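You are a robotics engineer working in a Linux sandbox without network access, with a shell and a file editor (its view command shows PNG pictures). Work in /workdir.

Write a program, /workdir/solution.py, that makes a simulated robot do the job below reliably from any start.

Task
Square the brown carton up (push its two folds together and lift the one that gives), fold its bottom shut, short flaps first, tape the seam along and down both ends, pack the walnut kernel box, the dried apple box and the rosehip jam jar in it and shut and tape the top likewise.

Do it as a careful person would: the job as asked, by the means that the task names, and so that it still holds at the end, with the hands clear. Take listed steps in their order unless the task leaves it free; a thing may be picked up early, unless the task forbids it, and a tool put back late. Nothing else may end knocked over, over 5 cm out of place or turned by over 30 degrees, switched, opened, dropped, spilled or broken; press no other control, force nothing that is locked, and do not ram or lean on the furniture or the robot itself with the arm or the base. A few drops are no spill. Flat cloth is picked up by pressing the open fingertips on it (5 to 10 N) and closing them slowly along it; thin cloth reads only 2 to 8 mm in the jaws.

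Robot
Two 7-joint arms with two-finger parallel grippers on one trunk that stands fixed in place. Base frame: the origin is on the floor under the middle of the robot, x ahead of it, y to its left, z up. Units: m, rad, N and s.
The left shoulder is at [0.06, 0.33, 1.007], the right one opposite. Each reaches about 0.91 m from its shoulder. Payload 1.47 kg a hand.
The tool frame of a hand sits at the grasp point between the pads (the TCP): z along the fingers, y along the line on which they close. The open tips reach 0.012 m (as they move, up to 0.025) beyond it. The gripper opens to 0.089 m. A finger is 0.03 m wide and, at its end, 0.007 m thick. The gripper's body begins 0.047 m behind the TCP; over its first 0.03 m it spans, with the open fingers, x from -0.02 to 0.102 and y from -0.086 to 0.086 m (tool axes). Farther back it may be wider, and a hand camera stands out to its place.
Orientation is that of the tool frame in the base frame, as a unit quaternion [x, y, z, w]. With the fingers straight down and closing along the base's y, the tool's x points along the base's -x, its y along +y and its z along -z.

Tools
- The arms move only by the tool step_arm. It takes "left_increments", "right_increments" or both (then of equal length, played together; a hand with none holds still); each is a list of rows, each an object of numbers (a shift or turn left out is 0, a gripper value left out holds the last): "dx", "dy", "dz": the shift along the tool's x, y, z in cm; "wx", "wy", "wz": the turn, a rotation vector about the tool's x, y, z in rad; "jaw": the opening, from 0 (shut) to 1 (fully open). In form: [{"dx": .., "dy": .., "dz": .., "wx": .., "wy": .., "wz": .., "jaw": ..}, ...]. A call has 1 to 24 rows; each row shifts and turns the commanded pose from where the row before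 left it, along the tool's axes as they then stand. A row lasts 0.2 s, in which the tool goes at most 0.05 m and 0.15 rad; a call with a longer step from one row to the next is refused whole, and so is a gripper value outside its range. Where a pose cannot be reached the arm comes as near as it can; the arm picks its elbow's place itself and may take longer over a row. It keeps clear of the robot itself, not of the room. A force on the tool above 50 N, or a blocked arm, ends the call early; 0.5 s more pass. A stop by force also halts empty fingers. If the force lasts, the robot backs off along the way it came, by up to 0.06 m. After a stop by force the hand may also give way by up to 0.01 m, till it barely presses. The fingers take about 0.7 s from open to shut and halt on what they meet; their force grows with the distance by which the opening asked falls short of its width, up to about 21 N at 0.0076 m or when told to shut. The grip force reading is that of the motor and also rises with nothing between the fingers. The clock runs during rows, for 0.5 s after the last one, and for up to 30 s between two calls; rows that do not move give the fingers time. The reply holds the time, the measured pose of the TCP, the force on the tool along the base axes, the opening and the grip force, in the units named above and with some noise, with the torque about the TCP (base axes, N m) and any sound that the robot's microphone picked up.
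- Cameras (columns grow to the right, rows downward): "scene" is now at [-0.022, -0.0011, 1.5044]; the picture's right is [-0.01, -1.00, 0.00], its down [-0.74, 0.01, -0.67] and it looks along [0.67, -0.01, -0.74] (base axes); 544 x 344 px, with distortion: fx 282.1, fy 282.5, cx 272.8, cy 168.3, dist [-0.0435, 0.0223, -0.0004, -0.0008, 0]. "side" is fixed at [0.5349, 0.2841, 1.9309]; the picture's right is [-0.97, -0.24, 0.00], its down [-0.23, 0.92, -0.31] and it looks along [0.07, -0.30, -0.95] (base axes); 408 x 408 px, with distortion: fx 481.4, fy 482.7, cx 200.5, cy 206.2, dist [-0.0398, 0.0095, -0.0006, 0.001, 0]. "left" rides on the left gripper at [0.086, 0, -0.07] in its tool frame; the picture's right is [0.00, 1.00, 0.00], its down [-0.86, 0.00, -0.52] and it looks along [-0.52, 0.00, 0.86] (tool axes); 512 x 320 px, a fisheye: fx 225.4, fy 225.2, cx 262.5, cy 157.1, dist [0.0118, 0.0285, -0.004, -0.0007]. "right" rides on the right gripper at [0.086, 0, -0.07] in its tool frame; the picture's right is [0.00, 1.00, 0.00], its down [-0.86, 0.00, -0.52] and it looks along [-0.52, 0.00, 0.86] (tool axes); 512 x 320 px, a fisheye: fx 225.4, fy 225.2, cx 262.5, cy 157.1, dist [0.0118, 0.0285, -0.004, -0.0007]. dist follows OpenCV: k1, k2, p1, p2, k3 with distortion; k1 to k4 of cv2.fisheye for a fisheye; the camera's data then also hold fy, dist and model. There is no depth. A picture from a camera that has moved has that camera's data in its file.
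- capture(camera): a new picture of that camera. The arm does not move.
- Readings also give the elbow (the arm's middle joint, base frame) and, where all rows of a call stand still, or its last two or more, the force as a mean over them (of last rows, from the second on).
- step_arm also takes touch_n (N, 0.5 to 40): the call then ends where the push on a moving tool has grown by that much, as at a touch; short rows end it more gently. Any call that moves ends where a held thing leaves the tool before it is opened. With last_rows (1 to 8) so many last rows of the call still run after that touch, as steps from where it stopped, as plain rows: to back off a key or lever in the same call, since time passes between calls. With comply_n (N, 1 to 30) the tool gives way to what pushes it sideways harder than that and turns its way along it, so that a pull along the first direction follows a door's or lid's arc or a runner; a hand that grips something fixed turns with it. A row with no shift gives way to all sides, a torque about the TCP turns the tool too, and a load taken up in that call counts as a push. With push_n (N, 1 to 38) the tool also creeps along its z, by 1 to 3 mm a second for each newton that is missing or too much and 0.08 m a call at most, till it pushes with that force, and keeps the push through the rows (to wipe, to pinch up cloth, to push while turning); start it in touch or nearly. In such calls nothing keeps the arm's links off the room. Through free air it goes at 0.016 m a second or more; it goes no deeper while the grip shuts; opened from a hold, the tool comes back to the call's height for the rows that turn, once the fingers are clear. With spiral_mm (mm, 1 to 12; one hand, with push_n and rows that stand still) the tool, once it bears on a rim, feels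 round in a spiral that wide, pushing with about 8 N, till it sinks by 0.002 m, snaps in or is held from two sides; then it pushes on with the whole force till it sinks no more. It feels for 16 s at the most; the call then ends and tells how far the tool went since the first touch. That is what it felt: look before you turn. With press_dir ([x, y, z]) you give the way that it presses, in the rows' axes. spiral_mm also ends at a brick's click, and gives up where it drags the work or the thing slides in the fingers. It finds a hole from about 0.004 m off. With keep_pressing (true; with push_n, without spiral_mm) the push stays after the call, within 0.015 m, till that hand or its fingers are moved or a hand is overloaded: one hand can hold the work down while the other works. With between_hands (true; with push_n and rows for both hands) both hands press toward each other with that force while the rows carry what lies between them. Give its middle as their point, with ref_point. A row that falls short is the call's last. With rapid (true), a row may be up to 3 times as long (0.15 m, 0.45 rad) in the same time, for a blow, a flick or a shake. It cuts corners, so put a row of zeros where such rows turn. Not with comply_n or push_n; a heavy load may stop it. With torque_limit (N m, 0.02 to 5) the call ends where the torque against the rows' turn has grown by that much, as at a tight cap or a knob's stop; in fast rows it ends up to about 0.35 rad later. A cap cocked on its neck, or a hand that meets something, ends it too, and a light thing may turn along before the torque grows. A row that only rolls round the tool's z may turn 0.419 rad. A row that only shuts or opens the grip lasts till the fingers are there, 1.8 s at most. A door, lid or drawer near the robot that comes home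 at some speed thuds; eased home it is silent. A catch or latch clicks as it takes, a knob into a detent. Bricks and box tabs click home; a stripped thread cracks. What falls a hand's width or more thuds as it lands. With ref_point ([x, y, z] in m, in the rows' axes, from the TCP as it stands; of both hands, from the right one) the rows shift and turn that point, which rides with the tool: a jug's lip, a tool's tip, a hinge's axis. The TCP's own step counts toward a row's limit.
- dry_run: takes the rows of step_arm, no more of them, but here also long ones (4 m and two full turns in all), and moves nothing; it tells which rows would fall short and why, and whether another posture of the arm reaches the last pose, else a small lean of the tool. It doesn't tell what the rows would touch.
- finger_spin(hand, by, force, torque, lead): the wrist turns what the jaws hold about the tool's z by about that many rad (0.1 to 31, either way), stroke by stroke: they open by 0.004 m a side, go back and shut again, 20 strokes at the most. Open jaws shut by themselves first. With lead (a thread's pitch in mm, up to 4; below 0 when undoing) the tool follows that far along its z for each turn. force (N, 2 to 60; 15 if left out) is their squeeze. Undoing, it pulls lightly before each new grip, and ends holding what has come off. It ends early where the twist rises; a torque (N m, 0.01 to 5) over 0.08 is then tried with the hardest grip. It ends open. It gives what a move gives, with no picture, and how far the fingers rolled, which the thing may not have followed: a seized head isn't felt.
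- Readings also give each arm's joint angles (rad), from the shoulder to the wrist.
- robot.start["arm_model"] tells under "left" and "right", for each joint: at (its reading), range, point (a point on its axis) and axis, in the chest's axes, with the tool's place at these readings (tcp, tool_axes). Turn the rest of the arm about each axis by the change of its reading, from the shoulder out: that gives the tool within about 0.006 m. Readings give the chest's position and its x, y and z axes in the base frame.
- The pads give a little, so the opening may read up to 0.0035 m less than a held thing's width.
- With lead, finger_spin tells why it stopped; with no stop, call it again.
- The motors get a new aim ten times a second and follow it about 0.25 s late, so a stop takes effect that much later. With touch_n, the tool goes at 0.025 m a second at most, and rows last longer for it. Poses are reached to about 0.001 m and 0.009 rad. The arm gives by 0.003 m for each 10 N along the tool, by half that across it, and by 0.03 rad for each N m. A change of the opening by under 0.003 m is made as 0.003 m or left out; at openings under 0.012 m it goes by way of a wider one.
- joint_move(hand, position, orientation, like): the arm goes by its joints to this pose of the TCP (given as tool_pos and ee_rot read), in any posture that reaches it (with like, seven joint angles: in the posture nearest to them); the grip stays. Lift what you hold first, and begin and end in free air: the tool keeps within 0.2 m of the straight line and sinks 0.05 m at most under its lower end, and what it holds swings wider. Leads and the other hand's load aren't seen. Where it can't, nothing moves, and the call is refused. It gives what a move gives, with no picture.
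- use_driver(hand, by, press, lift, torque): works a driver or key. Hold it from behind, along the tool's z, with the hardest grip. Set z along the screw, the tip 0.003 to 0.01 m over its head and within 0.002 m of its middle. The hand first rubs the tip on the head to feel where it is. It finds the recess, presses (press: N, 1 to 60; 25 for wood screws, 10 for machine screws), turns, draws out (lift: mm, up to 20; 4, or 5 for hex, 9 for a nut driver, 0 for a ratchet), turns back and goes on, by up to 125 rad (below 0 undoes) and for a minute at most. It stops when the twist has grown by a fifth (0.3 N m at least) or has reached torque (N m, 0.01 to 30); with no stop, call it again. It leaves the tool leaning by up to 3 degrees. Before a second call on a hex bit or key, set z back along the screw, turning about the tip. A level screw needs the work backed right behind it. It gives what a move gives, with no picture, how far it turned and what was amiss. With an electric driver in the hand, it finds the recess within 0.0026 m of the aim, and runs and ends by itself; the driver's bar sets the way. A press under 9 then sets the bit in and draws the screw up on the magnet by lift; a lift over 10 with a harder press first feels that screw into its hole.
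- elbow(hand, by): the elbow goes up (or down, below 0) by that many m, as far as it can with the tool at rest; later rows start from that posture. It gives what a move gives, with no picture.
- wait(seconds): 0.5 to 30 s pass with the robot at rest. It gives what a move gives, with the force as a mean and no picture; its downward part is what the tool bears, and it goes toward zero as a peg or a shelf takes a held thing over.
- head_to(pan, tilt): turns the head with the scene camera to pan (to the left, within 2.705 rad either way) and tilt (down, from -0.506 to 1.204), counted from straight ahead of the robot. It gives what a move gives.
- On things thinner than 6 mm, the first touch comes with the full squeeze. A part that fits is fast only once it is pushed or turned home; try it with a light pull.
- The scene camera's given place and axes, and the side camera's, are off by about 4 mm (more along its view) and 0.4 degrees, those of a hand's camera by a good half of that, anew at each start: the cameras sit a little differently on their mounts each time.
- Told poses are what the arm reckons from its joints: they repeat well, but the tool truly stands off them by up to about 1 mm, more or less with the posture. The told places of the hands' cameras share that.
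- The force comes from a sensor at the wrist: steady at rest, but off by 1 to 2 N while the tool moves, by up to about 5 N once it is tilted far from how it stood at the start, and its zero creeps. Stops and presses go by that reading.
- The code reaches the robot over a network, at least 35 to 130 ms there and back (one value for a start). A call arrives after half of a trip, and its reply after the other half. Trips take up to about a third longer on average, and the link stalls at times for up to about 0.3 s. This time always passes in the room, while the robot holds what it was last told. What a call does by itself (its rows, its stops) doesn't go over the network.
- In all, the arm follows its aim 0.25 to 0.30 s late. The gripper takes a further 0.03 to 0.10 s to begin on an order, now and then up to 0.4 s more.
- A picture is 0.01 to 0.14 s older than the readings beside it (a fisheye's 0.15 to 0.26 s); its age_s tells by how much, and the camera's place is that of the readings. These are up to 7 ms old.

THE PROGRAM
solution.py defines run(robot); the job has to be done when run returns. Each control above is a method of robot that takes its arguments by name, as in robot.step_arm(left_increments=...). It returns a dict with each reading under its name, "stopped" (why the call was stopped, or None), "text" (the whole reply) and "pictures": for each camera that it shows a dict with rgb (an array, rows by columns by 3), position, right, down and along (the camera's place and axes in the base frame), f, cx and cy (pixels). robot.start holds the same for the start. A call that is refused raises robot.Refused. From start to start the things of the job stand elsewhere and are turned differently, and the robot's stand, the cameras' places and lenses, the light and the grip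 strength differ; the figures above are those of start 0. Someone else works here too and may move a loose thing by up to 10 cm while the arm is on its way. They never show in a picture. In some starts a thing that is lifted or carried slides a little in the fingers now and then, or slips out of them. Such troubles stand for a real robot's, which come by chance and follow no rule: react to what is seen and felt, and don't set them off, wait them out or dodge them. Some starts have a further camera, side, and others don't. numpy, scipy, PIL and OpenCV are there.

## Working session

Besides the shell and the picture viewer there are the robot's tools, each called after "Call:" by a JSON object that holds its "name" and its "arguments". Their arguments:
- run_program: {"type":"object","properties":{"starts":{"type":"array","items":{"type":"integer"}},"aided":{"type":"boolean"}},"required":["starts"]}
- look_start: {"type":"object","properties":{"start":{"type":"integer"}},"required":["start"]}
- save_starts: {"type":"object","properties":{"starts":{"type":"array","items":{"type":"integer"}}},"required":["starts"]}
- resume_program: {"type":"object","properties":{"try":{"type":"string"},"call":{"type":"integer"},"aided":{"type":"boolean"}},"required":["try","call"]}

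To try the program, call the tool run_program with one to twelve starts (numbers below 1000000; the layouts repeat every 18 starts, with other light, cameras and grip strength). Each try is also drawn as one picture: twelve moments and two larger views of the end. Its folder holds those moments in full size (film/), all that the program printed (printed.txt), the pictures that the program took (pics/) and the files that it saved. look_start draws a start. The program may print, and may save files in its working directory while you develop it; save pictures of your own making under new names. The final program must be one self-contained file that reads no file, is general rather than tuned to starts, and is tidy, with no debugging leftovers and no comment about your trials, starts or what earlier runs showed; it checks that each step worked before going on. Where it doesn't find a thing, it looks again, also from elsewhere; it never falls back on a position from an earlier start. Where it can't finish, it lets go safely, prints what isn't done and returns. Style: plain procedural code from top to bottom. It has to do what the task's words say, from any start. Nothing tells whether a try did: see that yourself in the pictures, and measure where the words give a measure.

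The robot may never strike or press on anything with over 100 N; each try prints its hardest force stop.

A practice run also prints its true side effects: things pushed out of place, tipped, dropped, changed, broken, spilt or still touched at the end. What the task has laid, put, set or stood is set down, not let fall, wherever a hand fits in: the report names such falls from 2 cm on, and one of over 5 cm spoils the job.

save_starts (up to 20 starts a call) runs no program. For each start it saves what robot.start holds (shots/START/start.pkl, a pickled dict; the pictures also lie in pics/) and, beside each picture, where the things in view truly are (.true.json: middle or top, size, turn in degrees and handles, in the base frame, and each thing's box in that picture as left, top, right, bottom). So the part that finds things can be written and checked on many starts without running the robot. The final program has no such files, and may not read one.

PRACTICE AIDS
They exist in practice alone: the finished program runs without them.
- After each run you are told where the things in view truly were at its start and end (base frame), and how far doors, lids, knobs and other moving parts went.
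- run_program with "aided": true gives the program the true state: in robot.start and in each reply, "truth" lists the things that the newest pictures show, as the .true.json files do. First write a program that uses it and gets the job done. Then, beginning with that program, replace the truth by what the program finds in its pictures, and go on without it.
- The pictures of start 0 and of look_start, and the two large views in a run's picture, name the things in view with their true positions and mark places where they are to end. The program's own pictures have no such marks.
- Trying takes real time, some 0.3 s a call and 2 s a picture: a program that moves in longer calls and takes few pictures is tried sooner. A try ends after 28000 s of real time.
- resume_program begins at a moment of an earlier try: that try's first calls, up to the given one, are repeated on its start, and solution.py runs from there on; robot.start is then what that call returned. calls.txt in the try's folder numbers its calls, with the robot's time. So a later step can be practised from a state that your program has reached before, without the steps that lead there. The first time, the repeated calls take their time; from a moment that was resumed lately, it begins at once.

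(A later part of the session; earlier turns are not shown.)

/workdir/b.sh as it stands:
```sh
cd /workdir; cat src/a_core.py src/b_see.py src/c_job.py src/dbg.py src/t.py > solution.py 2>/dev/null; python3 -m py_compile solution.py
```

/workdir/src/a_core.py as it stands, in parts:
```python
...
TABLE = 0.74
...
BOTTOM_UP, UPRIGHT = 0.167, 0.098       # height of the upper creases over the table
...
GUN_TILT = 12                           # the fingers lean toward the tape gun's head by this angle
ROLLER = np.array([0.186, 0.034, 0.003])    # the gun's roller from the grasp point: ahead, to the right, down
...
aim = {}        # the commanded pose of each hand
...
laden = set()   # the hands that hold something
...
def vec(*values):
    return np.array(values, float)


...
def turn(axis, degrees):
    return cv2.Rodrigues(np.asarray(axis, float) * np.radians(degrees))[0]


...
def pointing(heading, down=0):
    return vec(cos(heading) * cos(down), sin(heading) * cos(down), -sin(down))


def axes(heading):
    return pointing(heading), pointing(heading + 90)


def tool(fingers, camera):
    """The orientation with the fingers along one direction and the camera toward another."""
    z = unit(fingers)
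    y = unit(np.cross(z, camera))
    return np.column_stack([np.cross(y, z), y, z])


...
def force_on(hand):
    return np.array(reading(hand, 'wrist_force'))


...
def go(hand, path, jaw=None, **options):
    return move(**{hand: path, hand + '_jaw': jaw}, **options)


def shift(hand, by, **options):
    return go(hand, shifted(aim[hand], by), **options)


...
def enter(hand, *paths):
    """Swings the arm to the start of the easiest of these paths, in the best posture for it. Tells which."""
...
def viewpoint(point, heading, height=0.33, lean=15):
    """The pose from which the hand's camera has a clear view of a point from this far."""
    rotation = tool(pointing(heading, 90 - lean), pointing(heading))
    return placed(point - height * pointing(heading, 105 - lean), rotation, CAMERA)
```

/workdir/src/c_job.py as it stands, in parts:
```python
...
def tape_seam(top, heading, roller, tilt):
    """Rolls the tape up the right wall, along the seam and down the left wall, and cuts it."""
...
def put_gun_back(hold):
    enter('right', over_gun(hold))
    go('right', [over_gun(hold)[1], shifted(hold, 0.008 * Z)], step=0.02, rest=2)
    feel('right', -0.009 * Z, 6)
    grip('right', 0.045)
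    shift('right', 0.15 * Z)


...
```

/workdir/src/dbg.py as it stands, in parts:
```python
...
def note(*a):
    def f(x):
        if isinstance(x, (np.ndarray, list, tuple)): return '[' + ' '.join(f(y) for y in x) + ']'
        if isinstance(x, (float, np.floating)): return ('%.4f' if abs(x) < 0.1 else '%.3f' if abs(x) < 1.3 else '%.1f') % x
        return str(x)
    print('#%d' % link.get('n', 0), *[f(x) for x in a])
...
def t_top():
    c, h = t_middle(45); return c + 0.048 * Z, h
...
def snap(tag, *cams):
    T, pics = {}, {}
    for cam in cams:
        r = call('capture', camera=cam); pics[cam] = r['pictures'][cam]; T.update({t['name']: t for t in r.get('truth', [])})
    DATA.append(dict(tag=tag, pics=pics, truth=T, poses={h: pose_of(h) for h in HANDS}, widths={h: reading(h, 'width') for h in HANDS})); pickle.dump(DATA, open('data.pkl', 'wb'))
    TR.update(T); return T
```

Call:
{"name": "resume_program", "arguments": {"try": "057_start8", "call": 309, "aided": true}}

```text
start 8: the program ran to its end; ended at 623 s after 45 calls; force stops 0; side effects: parcel back top is still touched; parcel front top is still touched; parcel gun is still touched; picture: runs/058_start8/film.png
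truly, at the start (base frame, m): brown carton middle [0.632, -0.267, 0.742], turned -62.0 degrees; walnut kernel box middle [0.71, 0.066, 0.769], turned 35.0 degrees; brown carton inside top [0.594, -0.286, 0.813], turned -62.0 degrees; dried apple box middle [0.765, -0.012, 0.767], turned 40.0 degrees; rosehip jam jar middle [0.658, 0.142, 0.781], turned 45.0 degrees; brown carton left bottom flap middle [0.547, -0.277, 0.748], turned to 0.0 degrees (shut 90.0, open 0.0); brown carton front bottom flap middle [0.557, -0.306, 0.742], turned to 0.0 degrees (shut 90.0, open 0.0); brown carton back bottom flap middle [0.622, -0.43, 0.751], turned to 0.0 degrees (shut 90.0, open 0.0); brown carton left wall middle [0.618, -0.24, 0.748], turned to 2.0 degrees (shut 90.0, open 0.0); brown carton back wall middle [0.697, -0.391, 0.751], turned to 178.0 degrees (shut 90.0, open 0.0); brown carton left top flap middle [0.688, -0.203, 0.748], turned to 0.0 degrees (shut 90.0, open 0.0); brown carton front top flap middle [0.706, -0.228, 0.742], turned to 0.0 degrees (shut 90.0, open 0.0); brown carton back top flap middle [0.771, -0.352, 0.751], turned to 0.0 degrees (shut 90.0, open 0.0); blue tape gun middle [0.731, -0.63, 0.769], turned 18.0 degrees
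truly, at the end (base frame, m): brown carton middle [0.652, -0.147, 0.79], turned -43.0 degrees; walnut kernel box middle [0.545, -0.158, 0.767], turned -131.0 degrees; brown carton inside top [0.603, -0.2, 0.748], turned -43.0 degrees; dried apple box middle [0.649, -0.259, 0.765], turned -132.0 degrees; rosehip jam jar middle [0.621, -0.186, 0.775], turned -122.0 degrees; brown carton left top flap middle [0.557, -0.155, 0.835], turned to 89.6 degrees (shut 90.0, open 0.0); brown carton left wall middle [0.53, -0.132, 0.79], turned to 87.8 degrees (shut 90.0, open 0.0); blue tape gun middle [0.711, -0.539, 1.06], turned -135.0 degrees; brown carton front top flap middle [0.627, -0.173, 0.839], turned to 89.1 degrees (shut 90.0, open 0.0); brown carton back top flap middle [0.582, -0.229, 0.839], turned to 89.1 degrees (shut 90.0, open 0.0); brown carton left bottom flap middle [0.557, -0.156, 0.746], turned to 89.6 degrees (shut 90.0, open 0.0); brown carton back wall middle [0.558, -0.256, 0.79], turned to 92.2 degrees (shut 90.0, open 0.0); brown carton front bottom flap middle [0.627, -0.173, 0.742], turned to 89.8 degrees (shut 90.0, open 0.0); brown carton back bottom flap middle [0.582, -0.23, 0.742], turned to 89.8 degrees (shut 90.0, open 0.0); brown carton right top flap middle [0.652, -0.247, 0.835], turned to 89.6 degrees (shut 90.0, open 0.0); brown carton right bottom flap middle [0.652, -0.247, 0.746], turned to 89.7 degrees (shut 90.0, open 0.0)
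truly, parts that move: brown carton left bottom flap turns from 90 (shut) to 0 (open) degrees: 0 at the start, 0 to 89.6 on the way, 89.6 at the end; brown carton front bottom flap turns from 90 (shut) to 0 (open) degrees: 0 at the start, 0 to 89.8 on the way, 89.8 at the end; brown carton back bottom flap turns from 90 (shut) to 0 (open) degrees: 0 at the start, 0 to 89.8 on the way, 89.8 at the end; brown carton left wall turns from 90 (shut) to 0 (open) degrees: 2 at the start, 2 to 87.9 on the way, 87.8 at the end; brown carton back wall turns from 90 (shut) to 0 (open) degrees: 178 at the start, 92.1 to 178 on the way, 92.2 at the end; brown carton left top flap turns from 90 (shut) to 0 (open) degrees: 0 at the start, 0 to 103.7 on the way, 89.6 at the end; brown carton front top flap turns from 90 (shut) to 0 (open) degrees: 0 at the start, -0.1 to 90.3 on the way, 89.1 at the end; brown carton back top flap turns from 90 (shut) to 0 (open) degrees: 0 at the start, -40.1 to 90.3 on the way, 89.1 at the end
#3 in hand 32.2 0.0070 0.0015 25.2
#3   truth in tool [0.0463 -0.0179 0.0280] tilt 24 grip 28.0 tq [-0.128 -0.147 -0.0269]
#7 in hand 32.8 0.0075 0.0013 24.0
#7   truth in tool [0.0466 -0.0179 0.0281] tilt 21 grip 28.3 tq [-0.141 -0.186 0.0171]
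#11 in hand 33.5 0.0072 0.0008 24.7
#11   truth in tool [0.0451 -0.0174 0.0290] tilt 37 grip 28.2 tq [-0.129 -0.179 0.141]
#15 in hand 33.2 0.0067 0.0013 26.2
#15   truth in tool [0.0460 -0.0175 0.0285] tilt 61 grip 28.3 tq [-0.126 -0.0980 0.189]
#19 in hand 33.2 0.0070 0.0018 26.3
#19   truth in tool [0.0458 -0.0174 0.0286] tilt 86 grip 27.9 tq [-0.0495 -0.0263 0.185]
#23 in hand 33.2 0.0067 0.0020 24.8
#23   truth in tool [0.0457 -0.0167 0.0289] tilt 104 grip 27.8 tq [0.0436 0.0145 0.0787]
#25 in hand 33.2 0.0067 0.0020 25.1
#29 seat [-0.500 0.400 0.500]
#32 in hand 13.0 -0.0043 0.0023 26.0
#36 in hand 13.0 -0.0040 0.0023 26.3
#36   truth in tool [0.0445 -0.0164 0.0123] tilt 79 grip 27.7 tq [-0.0007 -0.0495 0.0834]
#40 in hand 13.0 -0.0040 0.0023 26.2
#40   truth in tool [0.0445 -0.0164 0.0123] tilt 79 grip 27.7 tq [-0.0312 -0.0426 0.0788]
#44 in hand 13.0 -0.0040 0.0023 25.9
#44   truth in tool [0.0445 -0.0164 0.0123] tilt 79 grip 27.8 tq [-0.0101 -0.0212 0.0797]
#45 end th 87.8 [0.652 -0.147 0.790] yaw -43.0 tilt 90 bb=90 bt=89 fb=90 ft=89 lb=90 lt=90 rb=90 rt=90
```

```bash
cd /workdir
sed -n '340,345p' runs/058_start8/calls.txt | tr '\n' ';'; cat > src/t.py <<'E'
@guarded
def run(robot):
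    laden.add('right')
    zero = force_on('left')
    shift('left', -0.009 * Z, step=0.004, rest=3); note(force_on('left') - zero)
    top, h = t_top(); top[2] = TABLE + UPRIGHT
    tape_seam(top, h, ROLLER, 12)
    put_gun_back((vec(0.686, -0.667, 0.772) + 0.009 * pointing(18), tool(-Z, pointing(18)) @ turn(Y, GUN_TILT)))
    snap('taped', 'scene')
    for p, hd, ln in ((top - 0.06 * axes(h)[1], 75, 35), (top, 30, 15)):
        enter('right', [viewpoint(p, hd, 0.3, ln)]); go('right', aim['right'], rest=2); snap('taped', 'right')
E
sh b.sh
```

```text
340 586.0 s step_arm;341 586.0 s capture;342 597.1 s wait;343 597.1 s capture;344 598.1 s step_arm;345 598.2 s capture;
```

Call:
{"name": "resume_program", "arguments": {"try": "058_start8", "call": 341, "aided": true}}

```text
start 8: the program ran to its end; ended at 695 s after 62 calls; force stops 0; side effects: none; picture: runs/059_start8/film.png
truly, at the start (base frame, m): brown carton middle [0.632, -0.267, 0.742], turned -62.0 degrees; walnut kernel box middle [0.71, 0.066, 0.769], turned 35.0 degrees; brown carton inside top [0.594, -0.286, 0.813], turned -62.0 degrees; dried apple box middle [0.765, -0.012, 0.767], turned 40.0 degrees; rosehip jam jar middle [0.658, 0.142, 0.781], turned 45.0 degrees; brown carton left bottom flap middle [0.547, -0.277, 0.748], turned to 0.0 degrees (shut 90.0, open 0.0); brown carton front bottom flap middle [0.557, -0.306, 0.742], turned to 0.0 degrees (shut 90.0, open 0.0); brown carton back bottom flap middle [0.622, -0.43, 0.751], turned to 0.0 degrees (shut 90.0, open 0.0); brown carton left wall middle [0.618, -0.24, 0.748], turned to 2.0 degrees (shut 90.0, open 0.0); brown carton back wall middle [0.697, -0.391, 0.751], turned to 178.0 degrees (shut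 90.0, open 0.0); brown carton left top flap middle [0.688, -0.203, 0.748], turned to 0.0 degrees (shut 90.0, open 0.0); brown carton front top flap middle [0.706, -0.228, 0.742], turned to 0.0 degrees (shut 90.0, open 0.0); brown carton back top flap middle [0.771, -0.352, 0.751], turned to 0.0 degrees (shut 90.0, open 0.0); blue tape gun middle [0.731, -0.63, 0.769], turned 18.0 degrees
truly, at the end (base frame, m): brown carton middle [0.653, -0.148, 0.79], turned -43.0 degrees; dried apple box middle [0.65, -0.26, 0.765], turned -132.0 degrees; brown carton back top flap middle [0.583, -0.231, 0.838], turned to 90.0 degrees (shut 90.0, open 0.0); brown carton left top flap middle [0.558, -0.157, 0.834], turned to 90.0 degrees (shut 90.0, open 0.0); brown carton front top flap middle [0.628, -0.174, 0.838], turned to 90.3 degrees (shut 90.0, open 0.0); brown carton right top flap middle [0.653, -0.248, 0.834], turned to 90.0 degrees (shut 90.0, open 0.0); produce board middle [0.712, 0.064, 0.744], turned 35.0 degrees; brown carton back wall middle [0.559, -0.257, 0.79], turned to 92.1 degrees (shut 90.0, open 0.0); brown carton left wall middle [0.531, -0.133, 0.79], turned to 87.9 degrees (shut 90.0, open 0.0); brown carton right wall middle [0.68, -0.272, 0.79], turned to 87.9 degrees (shut 90.0, open 0.0)
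truly, parts that move: brown carton left bottom flap turns from 90 (shut) to 0 (open) degrees: 0 at the start, 0 to 0 on the way, 0 at the end; brown carton front bottom flap turns from 90 (shut) to 0 (open) degrees: 0 at the start, 0 to 0 on the way, 0 at the end; brown carton back bottom flap turns from 90 (shut) to 0 (open) degrees: 0 at the start, 0 to 0 on the way, 0 at the end; brown carton left wall turns from 90 (shut) to 0 (open) degrees: 2 at the start, 2 to 87.9 on the way, 87.9 at the end; brown carton back wall turns from 90 (shut) to 0 (open) degrees: 178 at the start, 92.1 to 178 on the way, 92.1 at the end; brown carton left top flap turns from 90 (shut) to 0 (open) degrees: 0 at the start, 0 to 90 on the way, 90 at the end; brown carton front top flap turns from 90 (shut) to 0 (open) degrees: 0 at the start, 0 to 90.4 on the way, 90.3 at the end; brown carton back top flap turns from 90 (shut) to 0 (open) degrees: 0 at the start, 0 to 90.3 on the way, 90 at the end
#1 [-2.4 3.2 9.3]
#2  th 87.8 [0.651 -0.147 0.790] yaw -43.0 tilt 90 bt=90 ft=90 lt=90 rt=90
#2 enter right 0 0.149 [-1.049 1.104 1.275 1.4 0.420 0.631 1.8]
#6 bear [-0.102 -0.0620 0 114 4.5] [4.2 -3.1 0.400] 0.0220
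#7 bear [-0.102 -0.0620 0 114 4.5] [3.7 -2.6 0.100] 0.0220
#8 bear [-0.102 -0.0400 0 114 4.5] [3.0 -2.9 -0.1000] 0.0220
#9 bear [-0.102 -0.0150 0 114 4.5] [3.1 -2.9 -0.700] 0.0220
#10 corner [-0.102 -0.0030 10 112 4] [2.8 -2.6 -0.1000] 0.0220
#11 corner [-0.102 0 35 95 3.5] [1.9 -1.7 3.4] 0.0220
#12 corner [-0.102 0.0020 60 82 3.5] [0.900 -0.900 1.3] 0.0220
#13 corner [-0.102 0.0020 90 80 4] [1.200 -0.900 2.7] 0.0220
#14 corner [-0.0940 0.0020 90 80 5] [0.800 -0.500 7.4] 0.0220
#15 bear [-0.0850 0.0020 90 80 9] [1.000 -0.800 11.1] 0.0220
#16 bear [-0.0850 0.0020 90 80 9] [0.800 -0.600 9.8] 0.0220
#17 bear [-0.0450 0.0020 90 85 9] [0.900 -0.800 11.2] 0.0220
#18 bear [-0.0450 0.0020 90 85 9] [0.900 -0.200 8.8] 0.0220
#19 bear [-0.0050 0.0020 90 90 9] [0.700 -0.400 8.7] 0.0220
#24 bear [0.0400 0.0020 90 80 8] [0.500 -0.600 7.9] 0.0220
#25 bear [0.0850 0.0020 90 60 8] [0.300 -0.400 7.5] 0.0220
#26 corner 90 [-2.0 2.0 1.8] 0.0220
#27 corner 110 [-2.2 1.9 2.3] 0.0220
#28 corner 135 [-2.2 1.6 2.9] 0.0220
#29 corner 160 [-3.1 2.2 3.0] 0.0220
#30 corner 180 [-4.0 2.5 3.8] 0.0220
#31 bear [0.102 -0.0120 180 41 4.5] [-7.9 8.1 17.5] 0.0220
#32 bear [0.102 -0.0120 180 41 4.5] [-2.6 2.0 -0.1000] 0.0220
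#33 bear [0.102 -0.0120 180 41 4.5] [-3.5 2.7 0.600] 0.0220
#34 bear [0.102 -0.0350 180 41 4.5] [-3.3 2.6 0.300] 0.0220
#35 bear [0.102 -0.0620 180 41 4.5] [-3.5 2.6 0.600] 0.0220
#37 cut 0.0140 48 [-0.300 -0.200 0.100]
#38 cut 0.0300 62 [0.0000 -0.100 0.100]
#39 cut 0.0600 70 [-0.200 0.0000 0.100]
#40 !! tape_seam:809 step_arm heard: snap F [-5.0 0.0000 13.0] [-0.0000 0.0000 -4.0]
#40 cut 0.0900 70 [-0.100 -0.100 0.0000]
#62 end th 87.9 [0.653 -0.148 0.790] yaw -43.0 tilt 90 bt=90 ft=90 lt=90 rt=90
```

```bash
cd /workdir && wc -l src/*.py && cat src/a_core.py
```

```text
  402 src/a_core.py
   87 src/b_see.py
  481 src/c_job.py
   81 src/dbg.py
  122 src/fake.py
   11 src/t.py
 1184 total
"""Makes up a flat carton, tapes its bottom, packs three goods in it and tapes its top.

A pose is a pair (position, rotation matrix) in the base frame. The carton's axes are
ex (across the seam, away from the robot) and ey (along the seam, to the left).
"""
import re

import cv2
import numpy as np
from scipy.spatial.transform import Rotation

X, Y, Z = np.eye(3)
HANDS = ('left', 'right')
TIP = np.array([0, 0, 0.025])           # end of the shut fingers, in the tool's axes
CAMERA = np.array([0.086, 0, -0.07])     # the hand camera, in the tool's axes
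FULL_JAW = 0.0887

TABLE = 0.74
LENGTH, WIDTH, HEIGHT, FLAP = 0.2, 0.143, 0.096, 0.07
WALL_SPAN = 0.14                        # a short wall, from crease to crease
BOTTOM_UP, UPRIGHT = 0.167, 0.098       # height of the upper creases over the table
BOARD = TABLE + 0.009
GOODS = {'walnut kernel box': (0.085, 0.052, 0.040),
         'dried apple box': (0.095, 0.055, 0.036),
         'rosehip jam jar': (0.052, 0.052, 0.064)}
PINCH, SPLAY, SPLAY_REST, PACKING_SLIDE = 0.015, -82, -39, 0.065
GUN_TILT = 12                           # the fingers lean toward the tape gun's head by this angle
ROLLER = np.array([0.186, 0.034, 0.003])    # the gun's roller from the grasp point: ahead, to the right, down
HUB = np.array([0.087, -0.025, -0.023])     # the top of the roll's hub, likewise
ROLLER_RADIUS, HUB_RADIUS = 0.012, 0.037

link = {}       # the robot and what it told last
aim = {}        # the commanded pose of each hand
arms = {}       # the joints of each arm
laden = set()   # the hands that hold something


class GiveUp(Exception):
    """A step of the job cannot be done."""


# ---------------------------------------------------------------- geometry

def vec(*values):
    return np.array(values, float)


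def unit(v):
    return np.asarray(v, float) / np.linalg.norm(v)


def sin(degrees):
    return np.sin(np.radians(degrees))


def cos(degrees):
    return np.cos(np.radians(degrees))


def turn(axis, degrees):
    return cv2.Rodrigues(np.asarray(axis, float) * np.radians(degrees))[0]


def turn_vector(rotation):
    return Rotation.from_matrix(rotation).as_rotvec()


def heading_of(v):
    return float(np.degrees(np.arctan2(v[1], v[0])))


def wrap(degrees, period=360):
    return (degrees + period / 2) % period - period / 2


def pointing(heading, down=0):
    return vec(cos(heading) * cos(down), sin(heading) * cos(down), -sin(down))


def axes(heading):
    return pointing(heading), pointing(heading + 90)


def tool(fingers, camera):
    """The orientation with the fingers along one direction and the camera toward another."""
    z = unit(fingers)
    y = unit(np.cross(z, camera))
    return np.column_stack([np.cross(y, z), y, z])


def placed(point, rotation, spot=TIP):
    """The pose that brings a spot of the tool to a point."""
    return point - rotation @ spot, rotation


def tip_on(point, normal, rotation):
    """The pose in which the shut fingertips touch a face at a point."""
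    half = 0.015 * abs(normal @ rotation[:, 0]) + 0.006 * abs(normal @ rotation[:, 1])
    return placed(point + half * normal, rotation)


def shifted(pose, by):
    return pose[0] + by, pose[1]


def backed(pose, by):
    return pose[0] - by * pose[1][:, 2], pose[1]


def tip_reach(width):
    """How far the fingertips reach beyond the grasp point at an opening."""
    return float(np.interp(width, [0, 0.02, 0.04, 0.06, 0.075, FULL_JAW],
                           [0.025, 0.0245, 0.023, 0.02, 0.0165, 0.012]))


def between(a, b, part):
    swing = Rotation.from_rotvec(turn_vector(a[1].T @ b[1]) * part).as_matrix()
    return a[0] + (b[0] - a[0]) * part, a[1] @ swing


def steps_needed(a, b, step, swing):
    return max(1, int(np.ceil(max(np.linalg.norm(b[0] - a[0]) / step,
                                  np.linalg.norm(turn_vector(a[1].T @ b[1])) / swing))))


# ---------------------------------------------------------------- the arms

def read_arms(start):
    chest = np.array(start['chest position'])
    for hand, model in start['arm_model'].items():
        arms[hand] = dict(at=np.array(model['at']), limits=np.array(model['range']),
                          points=np.array(model['point']) + chest,
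                          axes=np.array([unit(a) for a in model['axis']]),
                          tcp=np.array(model['tcp']) + chest,
                          rotation=Rotation.from_matrix(np.array(model['tool_axes']).T).as_matrix())


def forward(hand, joints):
    """The tool's pose and the joints' points and axes at these joint angles."""
    arm = arms[hand]
    rotation, shift = np.eye(3), np.zeros(3)
    points, directions = np.zeros((7, 3)), np.zeros((7, 3))
    for i in range(7):
        points[i], directions[i] = rotation @ arm['points'][i] + shift, rotation @ arm['axes'][i]
        swing = cv2.Rodrigues(directions[i] * (joints[i] - arm['at'][i]))[0]
        rotation, shift = swing @ rotation, swing @ (shift - points[i]) + points[i]
    return (rotation @ arm['tcp'] + shift, rotation @ arm['rotation']), points, directions


def elbow_axes(hand, points):
    """Up and outward, seen across the line from the shoulder to the wrist."""
    line = unit(points[5] - points[1])
    up = unit(Z - line * line[2])
    return up, np.cross(up, line) * (1 if hand == 'left' else -1)


def solve(hand, target, joints, rounds=15, elbow=None):
    """The joint angles nearest to the given ones that reach a pose, and by how much they miss it.

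    With elbow, the elbow also leans outward by that many degrees.
    """
    for _ in range(rounds):
        (position, rotation), points, directions = forward(hand, joints)
        error = np.r_[target[0] - position, 0.3 * turn_vector(target[1] @ rotation.T)]
        jacobian = np.vstack([np.cross(directions, position - points).T, 0.3 * directions.T])
        if elbow is not None:
            up, outward = elbow_axes(hand, points)
            across = outward * cos(elbow) - up * sin(elbow)
            error = np.r_[error, (points[1] - points[3]) @ across]
            jacobian = np.vstack([jacobian, np.r_[np.cross(directions[:3], points[3] - points[:3]) @ across, np.zeros(4)]])
        miss = np.linalg.norm(error)
        if miss < 2e-4:
            break
        change = jacobian.T @ np.linalg.solve(jacobian @ jacobian.T + (1e-5 + 0.02 * miss) * np.eye(len(error)), error)
        joints = joints + change * min(1, 0.4 / np.abs(change).max())
    return joints, miss


def postures(hand, pose):
    """Joint angles for a pose, with the elbow more or less outward and the wrist bent either way."""
    reach = backed(pose, 0.29)[0] - arms[hand]['points'][1]
    inward = np.radians(heading_of(reach)) * (-1 if hand == 'left' else 1)
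    for elbow in (10, 25, 42, 60):
        joints, miss = solve(hand, pose, vec(inward - 0.6, 0.6, 0.8, 1.7, -0.5, 1, 0), 60, elbow)
        flipped, flipped_miss = solve(hand, pose, joints * vec(1, 1, 1, 1, 1, -1, 1) + np.pi * vec(0, 0, 0, 0, 1, 0, 1), 60, elbow)
        for found, error in ((joints, miss), (flipped, flipped_miss)):
            if error < 1e-3:
                yield wrap(found, 2 * np.pi)


def ease(hand, joints, path):
    """How far, at the worst, the arm stays from its limits, its dead points and the table along a path."""
    low, high = arms[hand]['limits'].T
    worst = []
    for last, target in zip(path[:1] + path, path):
        count = steps_needed(last, target, 0.04, 0.2)
        for i in range(count):
            joints, miss = solve(hand, between(last, target, (i + 1) / count), joints)
            if miss > 1e-3:
                return -1
            points = forward(hand, joints)[1]
            up, outward = elbow_axes(hand, points)
            lean = np.arctan2((points[3] - points[1]) @ outward, (points[3] - points[1]) @ up)
            worst.append(min((joints - low).min(), (high - joints).min(), joints[3] - 0.5, lean + 0.35, 1.75 - lean,
                             0.15 + abs(joints[1]), 0.15 + abs(joints[5]),
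                             10 * max(0.45 - points[5, 0], points[5, 2] - TABLE - 0.125)))
    return min(worst) + 0.1 * np.mean(worst)


# ---------------------------------------------------------------- moving

def call(name, **arguments):
    reply = getattr(link['robot'], name)(**arguments)
    if name != 'capture':
        link['reply'] = reply
    return reply


def reading(hand, name):
    return link['reply'][hand + '_' + name]


def pose_of(hand):
    return np.array(reading(hand, 'tool_pos')), Rotation.from_quat(reading(hand, 'ee_rot')).as_matrix()


def force_on(hand):
    return np.array(reading(hand, 'wrist_force'))


def tip_of(hand):
    position, rotation = pose_of(hand)
    return position + rotation @ TIP


def rows_to(hand, poses, jaw):
    """The rows that take a hand's commanded pose through these poses."""
    rows = []
    for target in poses:
        position, rotation = aim[hand]
        values = np.r_[100 * rotation.T @ (target[0] - position), turn_vector(rotation.T @ target[1])]
        rows.append(dict(zip(('dx', 'dy', 'dz', 'wx', 'wy', 'wz'), np.round(values, 6).tolist())))
        if jaw is not None:
            rows[-1]['jaw'] = min(1.0, float(jaw) / FULL_JAW)
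        aim[hand] = target
    return rows


def move(left=None, right=None, step=0.04, swing=0.13, rest=0, left_jaw=None, right_jaw=None, touch=None):
    """Takes each hand through its poses, in step with the other. True if a touch ended it."""
    paths = {hand: path if isinstance(path, list) else [path]
             for hand, path in zip(HANDS, (left, right)) if path is not None}
    jaws = dict(left=left_jaw, right=right_jaw)
    laden.difference_update(hand for hand in HANDS if jaws[hand])
    poses, last = {hand: [] for hand in paths}, dict(aim)
    for i in range(max(len(path) for path in paths.values())):
        targets = {hand: path[min(i, len(path) - 1)] for hand, path in paths.items()}
        count = max(steps_needed(last[hand], targets[hand], step, swing) for hand in paths)
        for hand in paths:
            poses[hand] += [between(last[hand], targets[hand], (j + 1) / count) for j in range(count)]
        last = targets
    for hand in paths:
        poses[hand] += [last[hand]] * rest
    for first in range(0, len(poses[hand]), 24):
        arguments = {hand + '_increments': rows_to(hand, poses[hand][first:first + 24], jaws[hand]) for hand in paths}
        reply = call('step_arm', **arguments, **({} if touch is None else {'touch_n': touch}))
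        stop, wanted = reply['stopped'], dict(aim)
        if stop:
            aim.update({hand: pose_of(hand) for hand in HANDS})
            if touch is not None and 'as was asked' in stop:
                return True
            if 'left the tool' not in stop or any(hand + ' hand' in stop for hand in laden):
                raise GiveUp('the arms were stopped: ' + stop)
            done = first + int(re.search(r'\d+', stop)[0]) - 1
            remaining = [poses[hand][done:] if hand in paths else wanted[hand] for hand in HANDS]
            return move(*remaining, step, swing, 0, left_jaw, right_jaw, touch)
        for hand in paths:
            if hand + ' hand out of reach' in reply['text']:
                aim[hand] = pose_of(hand)
                if np.linalg.norm(wanted[hand][0] - aim[hand][0]) > 0.015:
                    raise GiveUp('the %s hand cannot reach its place' % hand)
    return False


def go(hand, path, jaw=None, **options):
    return move(**{hand: path, hand + '_jaw': jaw}, **options)


def shift(hand, by, **options):
    return go(hand, shifted(aim[hand], by), **options)


def grip(hand, opening):
    """Sets the jaws, waits for them and tells their opening."""
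    go(hand, aim[hand], jaw=opening, rest=5)
    return reading(hand, 'width')


def take(hand, thing, least, most):
    """Shuts the jaws on a thing, and checks by their opening that they have it."""
    if not least < grip(hand, 0) < most:
        raise GiveUp(thing + ' was missed')
    laden.add(hand)


def feel(hand, by, force=2.0):
    """Moves slowly until the hand touches something. True if it did. The other hand keeps its push."""
    other = HANDS[hand == 'left']
    pushing_toward = aim[other]
    touched = shift(hand, by, step=0.003, touch=force)
    if np.linalg.norm(pushing_toward[0] - aim[other][0]) > 0.002:
        go(other, pushing_toward, step=0.005)
    return touched


def steady_force(hand):
    go(hand, aim[hand], rest=3)
    return force_on(hand)


def press(hand, direction, force, zero, depth=0.03):
    """Leans along a direction until the hand pushes with this force. True if it does."""
    gone = 0
    for _ in range(8):
        missing = force + (force_on(hand) - zero) @ direction
        if abs(missing) < 1.5:
            return True
        more = float(np.clip(0.0007 * missing, -0.008, min(0.008, depth - gone)))
        gone += more
        shift(hand, more * direction, step=0.004, rest=3)
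    return False


def lowest(hand, joints):
    """The height of the lowest part of the hand, or of the tape gun in it."""
    position, rotation = forward(hand, joints)[0]
    spots = [2 * TIP, 1.2 * CAMERA, vec(0, 0.08, -0.06), vec(0, -0.08, -0.06)]
    if hand == 'right' and hand in laden:
        spots += [turn(Y, -tilt) @ (1.1 * ROLLER) for tilt in (GUN_TILT, 45)]
    return position[2] + min(rotation[2] @ spot for spot in spots)


def swing_to(hand, goal):
    """Takes the arm through free air to these joint angles. Where the hand would dip on the way, the shoulder lifts it."""
    for _ in range(3):
        start = np.array(reading(hand, 'joint angles'))

        def way(part, lift):
            return start + (goal - start) * part - lift * sin(180 * part) * np.eye(7)[1]

        floor = min(lowest(hand, start), lowest(hand, goal), 0.96) - 0.01
        lift = max(np.arange(0, 1.1, 0.1), key=lambda lift: min(
            [floor] + [lowest(hand, way(part, lift)) for part in np.linspace(0.1, 0.9, 9)]))
        count = int(max(np.abs(goal - start).max(), 4 * lift) / 0.6) + 1
        for joints in (way((i + 1) / count, lift) for i in range(count)):
            pose = forward(hand, joints)[0]
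            try:
                reply = call('joint_move', hand=hand, position=pose[0].tolist(), like=joints.tolist(),
                             orientation=Rotation.from_matrix(pose[1]).as_quat().tolist())
            except link['robot'].Refused:
                note('refused', hand, joints)
                go(hand, pose)
                continue
            aim[hand] = pose
            if reply['stopped']:
                aim.update({hand: pose_of(hand) for hand in HANDS})
                raise GiveUp('the %s arm was stopped: %s' % (hand, reply['stopped']))
        if np.abs(goal - reading(hand, 'joint angles')).max() < 0.25:
            return
    raise GiveUp('the %s arm did not get into its posture' % hand)


def plan(hand, paths):
    """The ease of the easiest of these paths, its number and the best posture to begin it in."""
    choices = [(ease(hand, joints, path), i, joints) for i, path in enumerate(paths) for joints in postures(hand, path[0])]
    return max(choices, key=lambda choice: choice[0], default=(-1, 0, None))


def enter(hand, *paths):
    """Swings the arm to the start of the easiest of these paths, in the best posture for it. Tells which."""
    score, i, joints = plan(hand, paths)
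    if score < 0.19 or link.get("verbose"): note('enter', hand, i, score, joints)
    if score < 0.05:
        raise GiveUp('the %s hand cannot reach its work' % hand)
    swing_to(hand, joints)
    return i


def rise(hand, height=1.08):
    shift(hand, max(0, height - aim[hand][0][2]) * Z)


def park(hand):
    """Lifts the hand clear and swings it out of the head camera's view."""
    rise(hand)
    swing_to(hand, vec(-1.3, 0.25, 0.8, 1.7, -0.2, 1.5, -0.4))


def viewpoint(point, heading, height=0.33, lean=15):
    """The pose from which the hand's camera has a clear view of a point from this far."""
    rotation = tool(pointing(heading, 90 - lean), pointing(heading))
    return placed(point - height * pointing(heading, 105 - lean), rotation, CAMERA)
```

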